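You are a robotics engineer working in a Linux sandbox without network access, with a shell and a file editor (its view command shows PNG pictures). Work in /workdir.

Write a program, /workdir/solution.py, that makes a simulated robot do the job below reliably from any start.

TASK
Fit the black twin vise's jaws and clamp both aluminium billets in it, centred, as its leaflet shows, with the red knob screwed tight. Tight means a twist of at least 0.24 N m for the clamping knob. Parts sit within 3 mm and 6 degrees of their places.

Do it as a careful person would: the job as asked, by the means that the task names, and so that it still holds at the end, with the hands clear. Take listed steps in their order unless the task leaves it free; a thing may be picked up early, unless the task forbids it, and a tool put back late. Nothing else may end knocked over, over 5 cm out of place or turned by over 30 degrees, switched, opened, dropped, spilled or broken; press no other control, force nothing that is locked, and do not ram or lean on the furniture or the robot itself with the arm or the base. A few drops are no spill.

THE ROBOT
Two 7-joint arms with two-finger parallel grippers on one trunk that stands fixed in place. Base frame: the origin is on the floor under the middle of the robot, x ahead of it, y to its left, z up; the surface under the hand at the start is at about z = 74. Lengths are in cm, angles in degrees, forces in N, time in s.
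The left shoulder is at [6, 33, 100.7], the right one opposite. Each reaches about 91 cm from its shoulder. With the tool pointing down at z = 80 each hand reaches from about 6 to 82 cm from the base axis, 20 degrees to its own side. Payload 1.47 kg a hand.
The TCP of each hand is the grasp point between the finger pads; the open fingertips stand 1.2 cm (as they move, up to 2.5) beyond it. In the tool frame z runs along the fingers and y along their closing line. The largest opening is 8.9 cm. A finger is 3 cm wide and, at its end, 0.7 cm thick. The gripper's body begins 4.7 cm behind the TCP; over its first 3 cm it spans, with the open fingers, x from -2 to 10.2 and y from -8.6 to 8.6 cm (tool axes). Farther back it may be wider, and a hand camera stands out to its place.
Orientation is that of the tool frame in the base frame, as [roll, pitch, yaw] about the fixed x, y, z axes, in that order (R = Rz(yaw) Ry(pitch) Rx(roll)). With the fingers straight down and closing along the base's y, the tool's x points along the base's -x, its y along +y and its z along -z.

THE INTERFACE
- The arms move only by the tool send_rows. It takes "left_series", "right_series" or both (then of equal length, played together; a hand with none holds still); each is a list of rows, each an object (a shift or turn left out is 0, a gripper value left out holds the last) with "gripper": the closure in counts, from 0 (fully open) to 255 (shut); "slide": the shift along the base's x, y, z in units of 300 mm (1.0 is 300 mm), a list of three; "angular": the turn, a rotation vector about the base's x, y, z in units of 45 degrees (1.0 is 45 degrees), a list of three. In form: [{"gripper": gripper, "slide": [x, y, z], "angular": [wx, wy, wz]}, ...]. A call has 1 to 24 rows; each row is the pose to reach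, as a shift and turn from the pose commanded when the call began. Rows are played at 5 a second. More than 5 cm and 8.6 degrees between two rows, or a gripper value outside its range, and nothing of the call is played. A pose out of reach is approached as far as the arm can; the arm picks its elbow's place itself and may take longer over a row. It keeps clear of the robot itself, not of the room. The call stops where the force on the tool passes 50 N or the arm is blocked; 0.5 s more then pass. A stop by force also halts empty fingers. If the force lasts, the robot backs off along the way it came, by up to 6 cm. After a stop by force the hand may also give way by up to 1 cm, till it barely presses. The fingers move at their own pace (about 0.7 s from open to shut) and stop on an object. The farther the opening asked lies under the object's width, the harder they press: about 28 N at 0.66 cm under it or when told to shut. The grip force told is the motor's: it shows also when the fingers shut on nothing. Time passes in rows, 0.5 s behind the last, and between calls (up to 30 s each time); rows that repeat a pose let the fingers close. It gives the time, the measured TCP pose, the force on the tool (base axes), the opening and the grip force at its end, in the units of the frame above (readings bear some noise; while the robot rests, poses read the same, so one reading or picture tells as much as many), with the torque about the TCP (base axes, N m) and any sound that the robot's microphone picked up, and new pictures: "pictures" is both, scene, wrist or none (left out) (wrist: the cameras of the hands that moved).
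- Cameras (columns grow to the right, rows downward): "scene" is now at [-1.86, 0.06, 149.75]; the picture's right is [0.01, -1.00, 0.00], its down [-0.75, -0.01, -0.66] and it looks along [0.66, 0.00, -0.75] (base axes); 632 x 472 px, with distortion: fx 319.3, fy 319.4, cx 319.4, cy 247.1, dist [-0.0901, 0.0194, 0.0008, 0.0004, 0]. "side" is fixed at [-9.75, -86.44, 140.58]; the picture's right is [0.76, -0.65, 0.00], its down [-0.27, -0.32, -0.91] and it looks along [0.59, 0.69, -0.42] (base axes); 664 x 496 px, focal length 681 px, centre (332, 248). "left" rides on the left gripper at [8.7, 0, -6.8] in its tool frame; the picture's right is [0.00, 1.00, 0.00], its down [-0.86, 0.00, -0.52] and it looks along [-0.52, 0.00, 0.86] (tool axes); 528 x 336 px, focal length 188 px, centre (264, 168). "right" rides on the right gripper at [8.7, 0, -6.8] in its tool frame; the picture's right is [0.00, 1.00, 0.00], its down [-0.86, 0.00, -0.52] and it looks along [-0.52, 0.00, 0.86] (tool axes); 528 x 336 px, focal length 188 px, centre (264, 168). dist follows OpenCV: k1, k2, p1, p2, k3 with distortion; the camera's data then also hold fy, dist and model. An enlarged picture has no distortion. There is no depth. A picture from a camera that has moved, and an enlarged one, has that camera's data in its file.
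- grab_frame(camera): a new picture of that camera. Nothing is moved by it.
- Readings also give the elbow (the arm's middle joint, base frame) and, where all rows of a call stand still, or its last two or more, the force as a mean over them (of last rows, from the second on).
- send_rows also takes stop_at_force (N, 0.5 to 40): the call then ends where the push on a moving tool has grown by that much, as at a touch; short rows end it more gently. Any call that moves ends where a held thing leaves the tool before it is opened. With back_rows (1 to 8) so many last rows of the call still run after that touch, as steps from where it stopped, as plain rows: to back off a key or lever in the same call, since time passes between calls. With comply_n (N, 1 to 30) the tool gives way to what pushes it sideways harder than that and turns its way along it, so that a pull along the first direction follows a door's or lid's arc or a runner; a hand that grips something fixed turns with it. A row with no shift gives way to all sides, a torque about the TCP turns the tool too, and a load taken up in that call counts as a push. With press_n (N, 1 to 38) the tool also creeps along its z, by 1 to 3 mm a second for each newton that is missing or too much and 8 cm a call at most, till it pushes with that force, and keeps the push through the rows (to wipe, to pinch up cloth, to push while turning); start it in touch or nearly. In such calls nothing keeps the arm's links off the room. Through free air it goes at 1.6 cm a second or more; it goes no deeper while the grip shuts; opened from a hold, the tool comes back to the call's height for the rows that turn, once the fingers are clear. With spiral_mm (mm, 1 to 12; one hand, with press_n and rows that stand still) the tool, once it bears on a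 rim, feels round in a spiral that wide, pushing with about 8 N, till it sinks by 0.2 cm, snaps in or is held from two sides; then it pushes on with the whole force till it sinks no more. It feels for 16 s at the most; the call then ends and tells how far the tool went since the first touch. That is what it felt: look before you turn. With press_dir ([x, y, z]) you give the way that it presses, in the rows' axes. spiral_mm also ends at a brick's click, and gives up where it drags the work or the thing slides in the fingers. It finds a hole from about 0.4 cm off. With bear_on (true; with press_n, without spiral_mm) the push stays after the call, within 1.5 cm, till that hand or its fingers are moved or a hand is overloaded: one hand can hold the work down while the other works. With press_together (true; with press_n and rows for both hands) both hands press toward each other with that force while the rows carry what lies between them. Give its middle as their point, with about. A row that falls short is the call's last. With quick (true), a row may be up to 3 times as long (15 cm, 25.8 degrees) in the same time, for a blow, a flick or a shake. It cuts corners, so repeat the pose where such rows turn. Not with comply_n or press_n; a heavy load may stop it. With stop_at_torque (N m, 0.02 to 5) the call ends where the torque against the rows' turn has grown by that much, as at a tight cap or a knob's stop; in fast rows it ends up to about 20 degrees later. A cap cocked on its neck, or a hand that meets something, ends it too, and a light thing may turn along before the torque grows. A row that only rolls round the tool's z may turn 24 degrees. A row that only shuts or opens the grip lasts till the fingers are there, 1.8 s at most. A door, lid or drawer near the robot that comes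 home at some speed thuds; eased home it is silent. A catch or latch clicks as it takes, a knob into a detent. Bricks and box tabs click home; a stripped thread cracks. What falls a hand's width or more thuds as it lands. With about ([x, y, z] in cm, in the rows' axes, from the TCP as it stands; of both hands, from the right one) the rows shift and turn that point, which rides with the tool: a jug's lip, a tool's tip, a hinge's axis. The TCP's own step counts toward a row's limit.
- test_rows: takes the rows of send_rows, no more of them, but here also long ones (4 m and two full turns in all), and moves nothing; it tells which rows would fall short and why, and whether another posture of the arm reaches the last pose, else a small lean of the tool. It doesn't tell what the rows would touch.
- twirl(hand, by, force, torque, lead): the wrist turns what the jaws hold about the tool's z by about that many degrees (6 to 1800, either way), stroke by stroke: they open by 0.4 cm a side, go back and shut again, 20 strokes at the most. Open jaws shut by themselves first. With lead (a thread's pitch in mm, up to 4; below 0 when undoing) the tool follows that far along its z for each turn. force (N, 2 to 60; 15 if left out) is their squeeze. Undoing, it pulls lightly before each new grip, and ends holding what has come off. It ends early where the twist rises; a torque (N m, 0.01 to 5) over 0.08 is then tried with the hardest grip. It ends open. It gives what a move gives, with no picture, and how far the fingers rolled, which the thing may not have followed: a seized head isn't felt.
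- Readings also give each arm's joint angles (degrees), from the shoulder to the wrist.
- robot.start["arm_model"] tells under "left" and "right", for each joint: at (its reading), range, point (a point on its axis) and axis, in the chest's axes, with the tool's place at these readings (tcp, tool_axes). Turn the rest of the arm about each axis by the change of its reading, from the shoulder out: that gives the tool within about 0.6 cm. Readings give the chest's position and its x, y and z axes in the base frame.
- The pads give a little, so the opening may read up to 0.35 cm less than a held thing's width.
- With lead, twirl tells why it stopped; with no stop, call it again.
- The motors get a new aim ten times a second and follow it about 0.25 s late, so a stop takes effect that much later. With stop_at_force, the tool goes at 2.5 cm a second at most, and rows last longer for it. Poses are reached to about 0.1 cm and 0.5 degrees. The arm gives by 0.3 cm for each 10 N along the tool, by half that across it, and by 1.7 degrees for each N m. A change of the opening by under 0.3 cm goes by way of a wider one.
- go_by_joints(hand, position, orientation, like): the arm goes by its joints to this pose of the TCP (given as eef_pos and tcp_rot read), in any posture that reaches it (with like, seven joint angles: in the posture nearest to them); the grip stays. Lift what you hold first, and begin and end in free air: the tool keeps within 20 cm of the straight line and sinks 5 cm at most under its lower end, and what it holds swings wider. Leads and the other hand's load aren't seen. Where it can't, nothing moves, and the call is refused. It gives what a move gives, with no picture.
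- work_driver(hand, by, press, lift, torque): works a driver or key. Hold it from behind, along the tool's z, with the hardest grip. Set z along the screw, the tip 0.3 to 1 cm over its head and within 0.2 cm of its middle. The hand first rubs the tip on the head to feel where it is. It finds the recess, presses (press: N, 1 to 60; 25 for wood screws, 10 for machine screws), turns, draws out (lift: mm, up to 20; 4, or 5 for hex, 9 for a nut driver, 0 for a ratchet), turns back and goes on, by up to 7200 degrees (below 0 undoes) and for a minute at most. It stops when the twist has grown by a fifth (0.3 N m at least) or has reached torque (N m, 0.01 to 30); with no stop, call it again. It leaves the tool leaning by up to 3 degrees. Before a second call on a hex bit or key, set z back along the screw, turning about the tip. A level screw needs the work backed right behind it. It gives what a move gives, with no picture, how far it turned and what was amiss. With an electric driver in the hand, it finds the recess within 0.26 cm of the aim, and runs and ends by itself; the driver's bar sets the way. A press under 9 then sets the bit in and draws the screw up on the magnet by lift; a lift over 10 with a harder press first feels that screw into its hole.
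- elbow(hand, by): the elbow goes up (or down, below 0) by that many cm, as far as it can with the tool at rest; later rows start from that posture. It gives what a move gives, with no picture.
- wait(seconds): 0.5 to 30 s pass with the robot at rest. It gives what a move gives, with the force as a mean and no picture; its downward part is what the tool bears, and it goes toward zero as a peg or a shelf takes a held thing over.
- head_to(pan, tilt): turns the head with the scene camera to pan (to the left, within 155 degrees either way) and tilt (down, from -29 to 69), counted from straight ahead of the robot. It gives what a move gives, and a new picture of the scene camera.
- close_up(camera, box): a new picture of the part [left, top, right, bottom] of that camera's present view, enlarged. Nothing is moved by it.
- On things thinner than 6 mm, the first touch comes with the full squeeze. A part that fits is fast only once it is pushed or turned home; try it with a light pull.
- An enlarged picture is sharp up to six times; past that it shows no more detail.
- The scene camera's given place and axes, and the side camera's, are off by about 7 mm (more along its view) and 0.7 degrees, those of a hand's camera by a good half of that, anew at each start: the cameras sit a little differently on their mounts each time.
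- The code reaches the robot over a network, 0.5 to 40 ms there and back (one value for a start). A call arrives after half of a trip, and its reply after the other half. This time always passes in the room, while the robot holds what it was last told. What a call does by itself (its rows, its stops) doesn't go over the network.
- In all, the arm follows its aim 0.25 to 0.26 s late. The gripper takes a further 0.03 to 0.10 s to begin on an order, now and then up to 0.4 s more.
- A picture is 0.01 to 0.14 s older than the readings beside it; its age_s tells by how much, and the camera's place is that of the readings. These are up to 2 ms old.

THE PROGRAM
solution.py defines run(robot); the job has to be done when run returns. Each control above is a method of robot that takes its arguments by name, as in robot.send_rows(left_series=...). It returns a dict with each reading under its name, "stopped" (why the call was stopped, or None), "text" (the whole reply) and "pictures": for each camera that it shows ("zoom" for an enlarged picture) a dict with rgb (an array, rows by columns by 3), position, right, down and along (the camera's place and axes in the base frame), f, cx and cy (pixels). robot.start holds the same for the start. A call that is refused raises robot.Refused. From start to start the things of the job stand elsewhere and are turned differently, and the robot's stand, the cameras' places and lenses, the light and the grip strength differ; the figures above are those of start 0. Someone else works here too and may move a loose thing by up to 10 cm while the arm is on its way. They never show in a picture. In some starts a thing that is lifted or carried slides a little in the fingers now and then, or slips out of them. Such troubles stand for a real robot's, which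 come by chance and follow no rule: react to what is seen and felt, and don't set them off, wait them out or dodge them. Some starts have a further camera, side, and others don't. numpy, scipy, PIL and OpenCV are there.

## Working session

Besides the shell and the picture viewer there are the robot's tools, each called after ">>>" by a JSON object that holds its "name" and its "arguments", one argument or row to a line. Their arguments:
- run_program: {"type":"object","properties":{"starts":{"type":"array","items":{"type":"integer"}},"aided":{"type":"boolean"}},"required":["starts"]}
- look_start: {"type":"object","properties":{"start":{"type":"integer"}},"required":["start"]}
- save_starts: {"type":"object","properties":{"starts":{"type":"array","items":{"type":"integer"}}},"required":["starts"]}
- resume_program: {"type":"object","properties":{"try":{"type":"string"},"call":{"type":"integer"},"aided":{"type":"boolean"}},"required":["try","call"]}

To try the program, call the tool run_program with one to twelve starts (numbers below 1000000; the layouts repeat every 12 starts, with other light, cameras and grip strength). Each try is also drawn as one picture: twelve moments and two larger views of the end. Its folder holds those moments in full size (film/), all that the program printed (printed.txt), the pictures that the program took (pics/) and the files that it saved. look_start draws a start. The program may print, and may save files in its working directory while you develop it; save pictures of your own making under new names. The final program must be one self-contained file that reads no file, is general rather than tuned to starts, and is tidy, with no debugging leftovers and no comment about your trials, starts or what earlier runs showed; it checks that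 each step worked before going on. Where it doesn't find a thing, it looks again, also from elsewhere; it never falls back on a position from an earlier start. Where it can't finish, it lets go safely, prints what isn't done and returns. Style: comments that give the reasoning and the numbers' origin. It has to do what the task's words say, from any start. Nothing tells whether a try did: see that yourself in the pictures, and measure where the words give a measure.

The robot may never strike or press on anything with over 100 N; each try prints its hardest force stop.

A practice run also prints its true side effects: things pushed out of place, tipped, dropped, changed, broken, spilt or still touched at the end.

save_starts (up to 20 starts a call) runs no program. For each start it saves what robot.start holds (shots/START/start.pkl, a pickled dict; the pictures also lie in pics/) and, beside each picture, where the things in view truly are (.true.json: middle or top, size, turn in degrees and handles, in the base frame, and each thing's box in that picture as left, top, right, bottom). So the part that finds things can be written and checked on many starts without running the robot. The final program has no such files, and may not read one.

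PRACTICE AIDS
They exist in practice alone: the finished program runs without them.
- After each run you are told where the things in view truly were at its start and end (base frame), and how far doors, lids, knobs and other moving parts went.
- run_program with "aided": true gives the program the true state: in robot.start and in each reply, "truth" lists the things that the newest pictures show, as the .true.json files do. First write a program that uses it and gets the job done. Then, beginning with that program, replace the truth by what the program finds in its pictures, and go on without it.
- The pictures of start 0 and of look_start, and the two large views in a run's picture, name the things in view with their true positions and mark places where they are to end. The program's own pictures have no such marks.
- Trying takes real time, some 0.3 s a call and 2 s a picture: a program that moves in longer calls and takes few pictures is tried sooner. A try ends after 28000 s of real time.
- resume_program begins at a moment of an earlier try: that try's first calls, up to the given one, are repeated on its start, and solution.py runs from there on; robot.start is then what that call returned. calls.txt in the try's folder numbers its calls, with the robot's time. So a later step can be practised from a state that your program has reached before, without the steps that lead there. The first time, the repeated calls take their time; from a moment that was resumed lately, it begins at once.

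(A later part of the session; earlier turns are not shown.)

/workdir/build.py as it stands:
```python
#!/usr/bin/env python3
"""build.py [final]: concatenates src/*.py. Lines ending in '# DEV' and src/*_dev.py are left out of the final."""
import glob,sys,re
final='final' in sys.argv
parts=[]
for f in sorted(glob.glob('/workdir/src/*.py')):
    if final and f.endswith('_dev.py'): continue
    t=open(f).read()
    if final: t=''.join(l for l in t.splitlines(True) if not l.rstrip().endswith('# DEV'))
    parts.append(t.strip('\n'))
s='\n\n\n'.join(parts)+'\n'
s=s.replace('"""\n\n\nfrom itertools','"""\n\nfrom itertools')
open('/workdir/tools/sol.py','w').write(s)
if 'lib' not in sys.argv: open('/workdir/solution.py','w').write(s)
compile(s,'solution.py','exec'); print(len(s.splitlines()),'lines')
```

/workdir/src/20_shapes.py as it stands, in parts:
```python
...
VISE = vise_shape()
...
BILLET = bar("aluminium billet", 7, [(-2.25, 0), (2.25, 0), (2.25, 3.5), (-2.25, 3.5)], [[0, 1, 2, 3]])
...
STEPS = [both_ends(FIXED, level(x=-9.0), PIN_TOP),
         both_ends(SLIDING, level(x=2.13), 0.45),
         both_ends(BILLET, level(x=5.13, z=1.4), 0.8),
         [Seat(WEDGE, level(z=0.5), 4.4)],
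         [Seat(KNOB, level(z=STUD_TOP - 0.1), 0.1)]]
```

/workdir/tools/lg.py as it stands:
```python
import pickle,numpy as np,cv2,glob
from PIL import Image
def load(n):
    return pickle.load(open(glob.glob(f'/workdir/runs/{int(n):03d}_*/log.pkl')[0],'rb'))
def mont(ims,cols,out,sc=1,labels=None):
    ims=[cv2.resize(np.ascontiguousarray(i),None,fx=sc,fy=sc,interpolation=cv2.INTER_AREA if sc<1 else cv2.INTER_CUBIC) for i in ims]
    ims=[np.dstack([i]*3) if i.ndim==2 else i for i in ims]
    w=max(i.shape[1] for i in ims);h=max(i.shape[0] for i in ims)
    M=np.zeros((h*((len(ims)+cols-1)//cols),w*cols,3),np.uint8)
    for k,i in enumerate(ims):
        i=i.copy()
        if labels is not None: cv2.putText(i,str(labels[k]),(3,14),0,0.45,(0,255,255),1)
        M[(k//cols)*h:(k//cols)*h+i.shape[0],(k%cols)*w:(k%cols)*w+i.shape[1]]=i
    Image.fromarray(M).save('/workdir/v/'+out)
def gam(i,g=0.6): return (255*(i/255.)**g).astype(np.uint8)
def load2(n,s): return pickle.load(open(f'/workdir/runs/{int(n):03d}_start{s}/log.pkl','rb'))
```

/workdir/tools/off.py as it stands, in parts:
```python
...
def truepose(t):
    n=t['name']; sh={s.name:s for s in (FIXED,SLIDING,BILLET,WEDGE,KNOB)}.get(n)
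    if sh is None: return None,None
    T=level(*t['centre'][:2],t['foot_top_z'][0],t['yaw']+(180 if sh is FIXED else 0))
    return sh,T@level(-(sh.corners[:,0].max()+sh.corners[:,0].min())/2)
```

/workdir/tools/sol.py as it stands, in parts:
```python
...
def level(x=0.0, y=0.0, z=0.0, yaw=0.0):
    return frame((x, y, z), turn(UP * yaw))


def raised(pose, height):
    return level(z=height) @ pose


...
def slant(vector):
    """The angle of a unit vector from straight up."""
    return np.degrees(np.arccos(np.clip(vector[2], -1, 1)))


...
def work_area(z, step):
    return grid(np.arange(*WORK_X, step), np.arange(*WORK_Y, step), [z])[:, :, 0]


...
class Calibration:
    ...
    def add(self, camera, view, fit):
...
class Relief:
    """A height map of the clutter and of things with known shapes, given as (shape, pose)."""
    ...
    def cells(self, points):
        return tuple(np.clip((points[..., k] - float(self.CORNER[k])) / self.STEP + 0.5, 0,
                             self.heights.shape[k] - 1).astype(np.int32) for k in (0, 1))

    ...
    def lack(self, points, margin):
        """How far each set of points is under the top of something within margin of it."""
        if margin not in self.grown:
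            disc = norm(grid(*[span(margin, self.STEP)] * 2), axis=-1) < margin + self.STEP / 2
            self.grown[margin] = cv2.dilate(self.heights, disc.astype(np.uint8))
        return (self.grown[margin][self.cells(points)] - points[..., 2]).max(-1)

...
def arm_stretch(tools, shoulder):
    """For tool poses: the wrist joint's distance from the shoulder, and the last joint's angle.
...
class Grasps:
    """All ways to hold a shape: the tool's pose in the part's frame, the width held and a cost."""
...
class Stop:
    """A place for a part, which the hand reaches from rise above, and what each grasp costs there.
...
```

View /workdir/runs/012_start6/film.png

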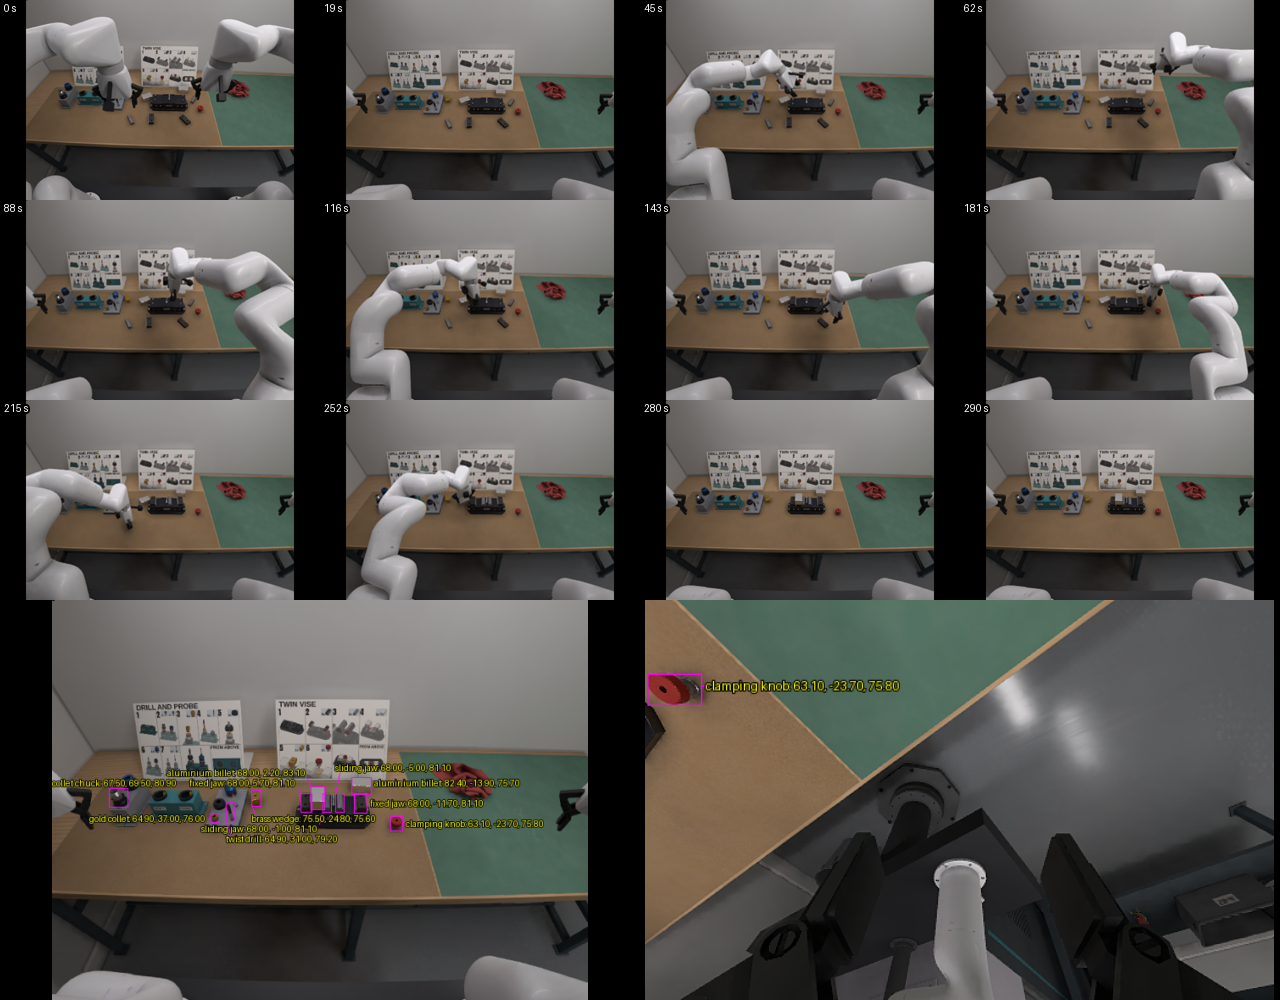

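```bash
cd /workdir && python3 build.py lib && cd tools && cat > t17.py <<'E'
from off import *
import time,pickle
g=Grasps(BILLET)
V0=level(68,-3,80,90); CV=pickle.load(open('carve.pkl','rb'))
SH=[np.array([6,33,100.7]),np.array([6,-33,100.7])]
s=6
L=load2(7,s); parts=[truepose(t) for t in L[0]['truth']]; parts=[p for p in parts if p[0]]
print([(t['name'],t['centre'],t['yaw']) for l in L for t in l.get('truth',[]) if 'leaflet' in t['name']][:2])
H=CV[s][8:]; cells=work_area(74,.5)
H=H*(Relief(74,0*H,parts+[(VISE,V0)]).lack(cells[:,:,None],.9)<.1)
H=ndimage.grey_closing(H*ndimage.binary_opening(H>0,np.ones((3,3))),9)
placed=[(VISE,V0)]+[(st.shape,V0@st.pose) for st in STEPS[0]+STEPS[1]+STEPS[2][:1]]
P=level(82.39,-13.95,74,-5.8)
for HH in (H,0*H):
    R=Relief(74,HH,placed); t0=time.time()
    a=Stop(g,P,6,R,SH,(4,8)); c=(a.costs+g.costs)[1]; print(time.time()-t0,len(c),np.isfinite(c).sum())
    for i in np.argsort(c)[:4]: 
        T=a.poses[a.choice[1,i]]@g.poses[i]; print(c[i],g.widths[i],slant(-T[:3,2]),T[:3,0],T[:3,3],arm_stretch(raised(T,6),SH[1]))
ims=[]
for s in range(12):
    L=load2(7,s); parts=[truepose(t) for t in L[0]['truth']]; parts=[p for p in parts if p[0]]
    H=CV[s][8:]
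    H=H*(Relief(74,0*H,parts+[(VISE,V0)]).lack(cells[:,:,None],.9)<.1)
    H=ndimage.grey_closing(H*ndimage.binary_opening(H>0,np.ones((3,3))),9)
    K=Relief(74,0*H,parts+[(VISE,V0)]).heights-74; C=Relief(74,H,[]).heights-74
    im=np.dstack([(C>0)*(60+C*7),(K>0)*(100+K*12),0*K]).astype(np.uint8)[::-1,::-1]
    ims.append(im)
mont(ims,3,'a.png',.4,range(12))
E
python3 t17.py
```

```text
1270 lines
[('leaflet', [96.4, -3.0, 87.3], -90.0), ('leaflet', [96.4, 52.0, 87.3], -90.0)]
0.11446070671081543 6776 14
9.03972602739726 7.0 29.999999999999993 [ 0.86 -0.09  0.5 ] [ 79.99 -13.71  77.97] (np.float64(58.28563364835253), np.float64(-26.414785289191162))
9.445885823290908 7.0 33.788088186511516 [ 0.83 -0.1   0.56] [ 80.67 -13.84  78.37] (np.float64(57.67287756459116), np.float64(-27.273817499798614))
10.92962962962963 7.0 40.00000000000001 [ 0.76 -0.08  0.64] [ 82.35 -13.95  78.17] (np.float64(57.861379289698604), np.float64(-30.057764390161957))
11.151851851851852 7.0 29.999999999999993 [ 0.86 -0.09  0.5 ] [ 80.24 -13.73  77.54] (np.float64(58.50709297047739), np.float64(-26.41478528919117))
0.12016177177429199 6776 150
1.7709513092759386 7.0 19.999999999999993 [ 0.93 -0.09  0.34] [ 82.1  -13.92  76.59] (np.float64(63.42044667985456), np.float64(-22.900674643095346))
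1.7967402927933427 7.0 19.999999999999993 [ 0.93 -0.09  0.34] [ 82.02 -13.91  76.82] (np.float64(63.35169913471432), np.float64(-22.900674643095346))
1.8372776087140266 7.0 19.999999999999993 [ 0.93 -0.09  0.34] [ 81.93 -13.9   77.06] (np.float64(63.28386452673736), np.float64(-22.90067464309535))
1.87719298245614 7.0 29.999999999999993 [ 0.86 -0.09  0.5 ] [ 81.72 -13.88  76.96] (np.float64(59.872227345849566), np.float64(-25.99591822267676))
```

View /workdir/v/a.png

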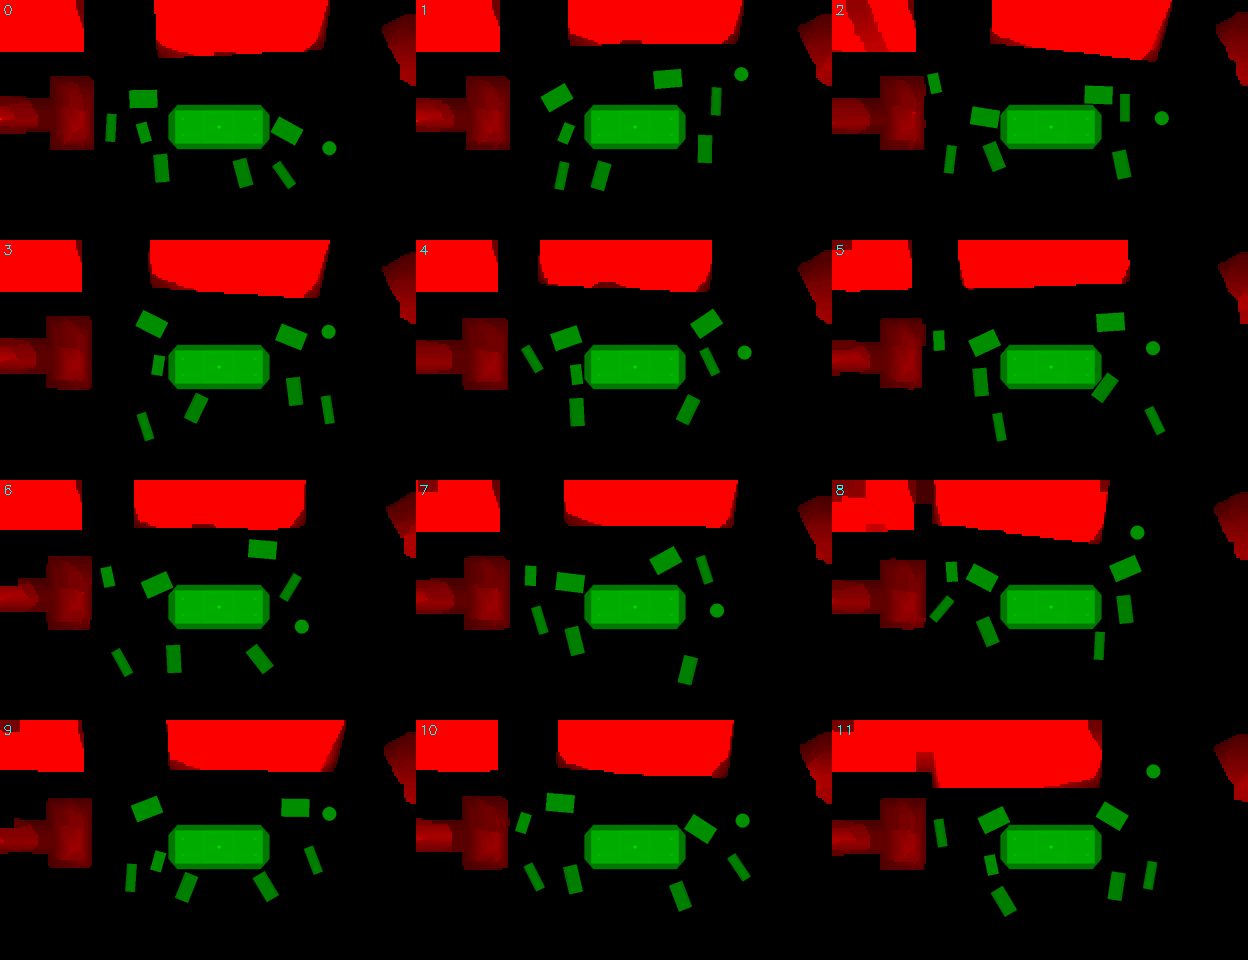

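```bash
cd /workdir/tools && python3 - <<'E'
from off import *
L=load2(7,6)
seen=set()
for l in L:
  for t in l.get('truth',[]):
    k=(t['name'],round(t['centre'][1]))
    if k not in seen: seen.add(k); print({a:b for a,b in t.items() if a not in('box','boxes','handles')})
E
ls ../runs/012_start6/pics | grep side | head -2; ls ../runs/012_start*/pics/000_side.png
```

```text
{'name': 'fixed jaw', 'centre': [55.0, 8.3, 75.1], 'size': [3.6, 7.0, 2.2], 'yaw': -87.0, 'tilt': 0, 'foot_top_z': [74.0, 76.2]}
{'name': 'sliding jaw', 'centre': [54.1, 21.2, 75.1], 'size': [2.5, 7.0, 2.2], 'yaw': -61.0, 'tilt': 0, 'foot_top_z': [74.0, 76.2]}
{'name': 'aluminium billet', 'centre': [73.5, 12.5, 75.7], 'size': [4.5, 7.0, 3.5], 'yaw': 24.0, 'tilt': 0, 'foot_top_z': [74.0, 77.5]}
{'name': 'fixed jaw', 'centre': [55.0, -13.2, 75.1], 'size': [3.6, 7.0, 2.2], 'yaw': 128.0, 'tilt': 0, 'foot_top_z': [74.0, 76.2]}
{'name': 'sliding jaw', 'centre': [72.9, -20.9, 75.1], 'size': [2.5, 7.0, 2.2], 'yaw': 59.0, 'tilt': 0, 'foot_top_z': [74.0, 76.2]}
{'name': 'aluminium billet', 'centre': [82.4, -13.9, 75.7], 'size': [4.5, 7.0, 3.5], 'yaw': -5.0, 'tilt': 0, 'foot_top_z': [74.0, 77.5]}
{'name': 'brass wedge', 'centre': [75.5, 24.8, 75.6], 'size': [2.8, 5.0, 3.2], 'yaw': -78.0, 'tilt': 0, 'foot_top_z': [74.0, 77.2]}
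{'name': 'clamping knob', 'centre': [63.1, -23.7, 75.8], 'size': [3.5, 3.5, 3.7], 'yaw': -82.0, 'tilt': 0, 'foot_top_z': [74.0, 77.7]}
{'name': 'collet chuck', 'centre': [67.5, 69.5, 80.9], 'size': [4.3, 4.6, 11.8], 'yaw': -50.0, 'tilt': 0, 'foot_top_z': [75.0, 86.8]}
{'name': 'gold collet', 'centre': [64.9, 37.0, 76.0], 'size': [2.4, 2.4, 3.2], 'yaw': -90.0, 'tilt': 0, 'foot_top_z': [74.4, 77.6]}
{'name': 'twist drill', 'centre': [64.9, 31.0, 79.2], 'size': [1.2, 1.2, 9.6], 'yaw': -90.0, 'tilt': 0, 'foot_top_z': [74.4, 84.0]}
{'name': 'collet nut', 'centre': [71.1, 36.8, 77.1], 'size': [4.1, 4.1, 2.3], 'yaw': -90.0, 'tilt': 0, 'foot_top_z': [76.0, 78.3]}
{'name': 'ruby stylus', 'centre': [71.1, 31.0, 78.6], 'size': [1.4, 1.4, 6.5], 'yaw': -90.0, 'tilt': 0, 'foot_top_z': [75.4, 81.9]}
{'name': 'touch probe', 'centre': [77.3, 34.0, 77.5], 'size': [4.0, 4.0, 5.7], 'yaw': -90.0, 'tilt': 0, 'foot_top_z': [74.7, 80.4]}
{'name': 'probe shank', 'centre': [75.9, 69.5, 80.2], 'size': [4.3, 4.6, 10.4], 'yaw': -115.0, 'tilt': 0, 'foot_top_z': [75.0, 85.4]}
{'name': 'leaflet', 'centre': [96.4, -3.0, 87.3], 'size': [42.0, 19.3, 26.5], 'yaw': -90.0, 'tilt': 0, 'foot_top_z': [74.0, 100.5]}
{'name': 'leaflet', 'centre': [96.4, 52.0, 87.3], 'size': [42.0, 19.3, 26.5], 'yaw': -90.0, 'tilt': 0, 'foot_top_z': [74.0, 100.5]}
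{'name': 'towel', 'centre': [84.6, -55.5, 75.9], 'corners': [[80.4, -48.2, 74.8], [77.0, -61.2, 74.9], [86.5, -66.6, 75.0], [95.5, -48.6, 74.6]], 'top_z': 81.4, 'own_corners': [[82.9, -56.4, 74.1], [78.7, -63.9, 75.2], [89.6, -64.0, 74.1], [93.1, -43.7, 74.1]], 'lies_open': 0.25}
000_side.json
000_side.png
../runs/012_start2/pics/000_side.png
../runs/012_start3/pics/000_side.png
../runs/012_start4/pics/000_side.png
../runs/012_start5/pics/000_side.png
../runs/012_start6/pics/000_side.png
../runs/012_start7/pics/000_side.png
../runs/012_start8/pics/000_side.png
../runs/012_start9/pics/000_side.png
```

View /workdir/start0/pics/000_side.png

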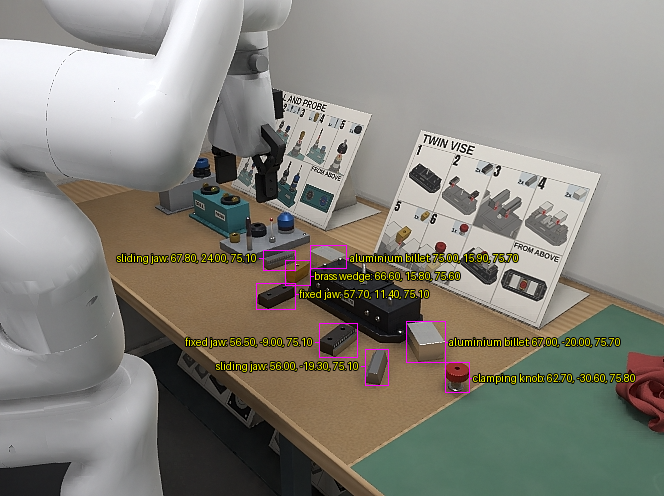

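```bash
cd /workdir/tools && python3 - <<'E'
from off import *
import pickle,json
SH=[np.array([6,33,100.7]),np.array([6,-33,100.7])]
for r,s,pat in ((12,5,'239 '),(12,4,'262 '),(12,9,'241 '),(11,1,'243 ')):
    d=pickle.load(open(f'/workdir/runs/{r:03d}_start{s}/dev.pkl','rb'))
    for k in d['keep']:
        if k['tag'].startswith(pat):
            T=k['tool']; print(s,k['tag'][:20],T[:3,3],T[:3,2],T[:3,0],[np.round(arm_stretch(raised(T,h),SH[0]),1) for h in (-2,-1,0,1,2)])
st=pickle.load(open(glob.glob('/workdir/shots/*/start.pkl')[0],'rb'))
am=st['arm_model']['left']
for k,v in am.items(): print(k,np.round(v,2).tolist())
E
grep -B6 -A3 TEXT ../runs/012_start5/trace.txt | cut -c1-150
```

```text
5 239 250s held 0.85 [ [67.93  2.46 86.53] [-0.01  0.19 -0.98] [0.01 0.98 0.19] [array([ 64.4, 117.4]), array([ 64.5, 117.3]), array([ 64.7, 117.2]), array([ 64.9, 117. ]), array([ 65.1, 116.9])]
4 262 276s held 0.94 [ [70.46  5.84 85.97] [ 0.06  0.3  -0.95] [0.23 0.92 0.31] [array([ 64.6, 102.4]), array([ 64.7, 102.2]), array([ 64.9, 101.9]), array([ 65. , 101.7]), array([ 65.2, 101.5])]
9 241 258s held 0.87 [ [69.74  4.52 86.01] [ 0.07  0.3  -0.95] [0.23 0.92 0.31] [array([ 64.6, 104. ]), array([ 64.7, 103.7]), array([ 64.9, 103.5]), array([ 65. , 103.2]), array([ 65.2, 103. ])]
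1 243 261s held 0.84 [ [68.02  2.12 86.02] [-0.    0.17 -0.99] [0.   0.99 0.17] [array([ 64.2, 118. ]), array([ 64.4, 117.9]), array([ 64.5, 117.7]), array([ 64.7, 117.6]), array([ 64.9, 117.5])]
at [53.46, -21.76, -16.31, 119.16, -6.05, 81.85, -140.88]
range [[-175.0, 175.0], [-116.0, 118.0], [-175.0, 175.0], [-3.0, 181.0], [-175.0, 175.0], [-95.0, 178.0], [-175.0, 175.0]]
point [[6.0, 33.0, 0.0], [6.0, 33.0, 0.0], [-0.47, 41.73, 27.21], [3.5, 38.84, 29.08], [31.17, 17.4, 31.85], [31.17, 17.4, 31.85], [37.07, 12.61, 22.15]]
axis [[0.0, 0.0, -1.0], [0.8, 0.6, 0.0], [0.22, -0.3, -0.93], [0.62, 0.78, -0.1], [-0.77, 0.62, 0.14], [0.63, 0.78, 0.0], [-0.0, -0.0, 1.0]]
229 243s gripped 6.99 [ 0.4 -0.1 -0.1] [ 0.09 -0.01  0.11  0.43 -0.25 -0.17]
231 243s grasp 0.82 [0.01 0.   0.  ] err [-0.01 -0.06  0.04] tilt 0/0
234 245s held 0.92 [ 0.02 -0.03 -0.15] 6.99 err [ 0.01 -0.03  0.03] tilt 0/0
239 250s held 0.85 [ 0.02 -0.02 -0.02] 6.99 err [ 0.02 -0.09  0.03] tilt 0/0
241 253s down 0 True [-0.04 -0.06 -0.01  0.01 -0.09 -0.38] [-0.9  0.3 -1.8]
245 256s placed 0.91 [-0.04 -0.03 -0.06  0.07  0.37 -0.48] err [-0.06  0.   -0.01] tilt 0/0
246 257s TEXT left hand out of reach, approached as far as the arm can: row 1 (row 1: the arm is stretched; short by 0.5 cm and 0.0 degrees)
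258 263s found aluminium billet 0.89 [61] [ 79.14 -18.     3.52]
258 263s found brass wedge 0.80 [57] [74.59 24.94 91.96]
258 263s found clamping knob 0.66 [36] [ 72.8  -28.61  74.  ]Traceback (most recent call last):
  File "<stdin>", line 11, in <module>
    return _wrapfunc(a, 'round', decimals=decimals, out=out)
    return _wrapit(obj, method, *args, **kwds)
    result = getattr(arr, method)(*args, **kwds)
numpy._core._exceptions._UFuncOutputCastingError: Cannot cast ufunc 'multiply' output from dtype('float64') to dtype('bool') with casting rule 'same_kind'
```

```bash
cd /workdir && for d in runs/011_start1 runs/012_start{2,3,5,7,8}; do echo == $d; awk '/plan brass/{f=1} f' $d/trace.txt | grep -E "plan|down|spiral \[|placed|twirl" | grep -v STOP | sed -E "s/twirl \[.*(right_eef_pos[^]]*\]).*(fingers rolled[^']*').*/twirl \1 \2/" | cut -c1-150 | head -12; done; grep -m1 "twirl \[" runs/011_start1/trace.txt | cut -c280-1200;  grep "twirl \[" runs/011_start1/trace.txt | tail -1| cut -c280-1200
```

```text
== runs/011_start1
298 309s plan brass wedge 7.43 7.43 0 5.00 20.00 [66.5  14.26 73.88] [68.02 -2.99 80.38]
316 333s down 0 False [ 0.09 -0.01 -0.3  -0.04  0.05  0.32] [-0.6  0.2  2.6]
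320 336s placed 0.76 [ 0.07  0.02 -0.31  0.18 -0.09 -0.25] err [ 0.    0.08 -0.12] tilt 0/0
332 342s plan clamping knob 11.52 4.10 1 3.50 20.00 [ 81.29 -29.65  73.88] [ 72.   -25.    73.88]
362 369s plan clamping knob 4.42 4.42 1 3.50 0.00 [ 72.12 -25.05  73.88] [68.02 -2.99 84.2 ]
379 389s down 0 True [ 0.03  0.09 -0.16 -0.06 -0.09 -0.04] [ 0.3 -0.1  0.1]
380 454s twirl right_eef_pos: [68.01, -3.0, 88.09] fingers rolled: 1130.0'
381 518s twirl right_eef_pos: [67.93, -2.98, 87.88] fingers rolled: 900.0'
382 549s twirl right_eef_pos: [68.04, -3.03, 87.78] fingers rolled: 135.0'
386 552s placed 0.24 [ 0.2  -0.05  0.08  0.49 -0.27  0.  ] err [-0.17  0.08  0.93] tilt 0/1
== runs/012_start2
291 296s plan brass wedge 16.14 16.14 0 5.00 10.00 [78.96 26.1  73.94] [68.01 -2.98 80.44]
312 324s down 0 True [-0.04 -0.09  3.79 -0.1   0.09 -0.04] [ 0.4 -0.1 -1.5]
313 330s spiral [ 0.13  0.15  0.44  1.17 -0.22  0.12] [ 0.5 -1.4 -2.4]
317 333s placed 0.63 [-0.16 -0.06  0.24 -0.02 -1.38  0.1 ] err [-0.03 -0.28 -0.22] tilt 0/1
328 338s plan clamping knob 4.87 4.87 1 3.50 0.00 [ 70.31 -30.74  73.94] [68.01 -2.98 84.26]
346 358s down 0 True [ 0.06 -0.   -0.14 -0.14  0.2  -0.02] [-0.7 -0.2 -0.7]
347 424s twirl right_eef_pos: [67.97, -2.97, 88.07] fingers rolled: 1090.0'
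348 488s twirl right_eef_pos: [67.95, -3.05, 87.72] fingers rolled: 910.0'
349 522s twirl right_eef_pos: [68.01, -2.99, 87.66] fingers rolled: 184.0'
353 525s placed 0.23 [ 0.07  0.11 -0.03 -0.36 -0.83 -0.  ] err [ 0.11 -0.05  0.88] tilt 0/1
== runs/012_start3
305 354s plan brass wedge 7.26 7.26 0 5.00 20.00 [68.48 12.24 73.9 ] [68.01 -2.99 80.4 ]
326 380s down 0 False [ 0.11 -0.04 -0.31 -0.22  0.03 -0.02] [0.1 0.4 1.9]
330 383s placed 0.78 [ 0.07 -0.01 -0.36  0.42  0.42  0.03] err [-0.07  0.08 -0.16] tilt 0/1
342 390s plan clamping knob 6.25 6.25 1 3.50 0.00 [ 77.1  -30.48  73.91] [68.01 -2.99 84.22]
360 412s down 0 True [ 0.    0.01 -0.04  0.11 -0.1  -0.16] [ 0.4 -0.3 -0.1]
361 479s twirl right_eef_pos: [67.94, -3.04, 88.03] fingers rolled: 1080.0'
362 544s twirl right_eef_pos: [67.94, -3.06, 87.86] fingers rolled: 900.0'
363 580s twirl right_eef_pos: [68.05, -3.04, 87.87] fingers rolled: 222.0'
367 583s placed 0.15 [-0.1  -0.06  0.06  1.18 -0.55  0.01] err [0.13 0.11 0.93] tilt 0/1
== runs/012_start5
294 300s plan brass wedge 10.28 10.28 0 5.00 10.00 [74.59 24.95 74.  ] [67.99 -3.   80.5 ]
314 329s down 0 True [ 0.   -0.02  0.38  0.09  0.11  0.3 ] [ 0.4 -1.4 -1.9]
318 331s placed 0.74 [-0.    0.01  0.35  0.41 -0.01  0.44] err [-0.01 -0.09 -0.06] tilt 0/0
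330 338s plan clamping knob 4.72 4.72 1 3.50 0.00 [ 72.8  -28.61  74.  ] [67.99 -3.   84.32]
347 358s down 0 False [-0.06  0.09 -0.13 -0.18 -0.03 -0.34] [ 0.8 -0.2  5.3]
348 423s twirl right_eef_pos: [68.01, -3.01, 88.27] fingers rolled: 1200.0'
349 487s twirl right_eef_pos: [67.96, -2.96, 88.07] fingers rolled: 900.0'
350 510s twirl right_eef_pos: [68.04, -3.04, 88.1] fingers rolled: 64.0'
354 512s placed 0.21 [ 0.08 -0.28 -0.06 -0.78  0.31 -0.  ] err [-0.21  0.18  0.9 ] tilt 0/1
== runs/012_start7
297 298s plan brass wedge 9.42 9.42 0 5.00 20.00 [75.79 23.16 74.02] [68.   -3.   80.52]
318 324s down 0 False [ 0.02 -0.06 -0.28 -0.02 -0.   -0.09] [-1.8  1.4  2.6]
322 327s placed 0.83 [-0.09 -0.04 -0.31  0.82  1.78  0.43] err [-0.03 -0.04  0.01] tilt 0/2
334 334s plan clamping knob 4.29 4.29 1 3.50 0.00 [ 67.28 -23.6   74.02] [68.   -3.   84.34]
351 353s down 0 True [ 0.11  0.04 -0.17 -0.17 -0.15 -0.09] [-0.3  0.3 -0.8]
352 417s twirl right_eef_pos: [67.9, -2.99, 88.2] fingers rolled: 1100.0'
353 479s twirl right_eef_pos: [67.97, -3.01, 87.94] fingers rolled: 900.0'
354 505s twirl right_eef_pos: [67.99, -2.98, 87.84] fingers rolled: 149.0'
358 507s placed 0.24 [ 0.01 -0.12  0.09 -0.19 -1.17 -0.  ] err [-0.03  0.12  1.08] tilt 0/1
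== runs/012_start8
297 323s plan brass wedge 8.40 8.40 0 5.00 20.00 [76.63 21.79 73.94] [68.   -2.99 80.44]
316 350s down 0 True [ 0.08 -0.07  0.35 -0.28  0.    0.17] [-0.2  1.  -2.6]
320 352s placed 0.47 [-0.12 -0.12  0.18 -0.89  0.95  0.11] err [-0.01 -0.19 -0.28] tilt 0/1
332 359s plan clamping knob 12.98 5.56 1 3.50 30.00 [ 86.71 -24.73  73.94] [ 72.   -25.    73.94]
353 382s plan clamping knob 12.98 5.56 1 3.50 30.00 [ 86.7  -24.71  73.94] [ 72.   -25.    73.94]
374 405s plan clamping knob 12.97 5.54 1 3.50 30.00 [ 86.55 -24.64  73.95] [ 72.   -25.    73.94]
395 428s plan clamping knob 12.97 5.54 1 3.50 30.00 [ 86.57 -24.65  73.96] [ 72.   -25.    73.94]
416 450s plan clamping knob 12.96 5.53 1 3.50 30.00 [ 86.47 -24.64  73.97] [ 72.   -25.    73.94]
448 478s plan clamping knob 4.43 4.43 1 3.50 0.00 [ 72.22 -25.09  73.94] [68.   -2.99 84.26]
, 'right_joint angles: [36.0, 54.0, -21.3, 52.6, 17.8, 76.4, 159.3]', 'right_elbow: [28.54, -18.93, 113.87]', 'fingers rolled: 1130.0', 'strokes: 7'] [68.01 -3.   88.09]
 'right_joint angles: [25.5, 52.0, 0.3, 54.2, 0.0, 73.9, 42.3]', 'right_elbow: [29.66, -21.6, 114.76]', 'fingers rolled: 135.0', 'strokes: 3', 'stopped: the twist at the wrist rose to the torque asked for'] [68.04 -3.03 87.78]
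```

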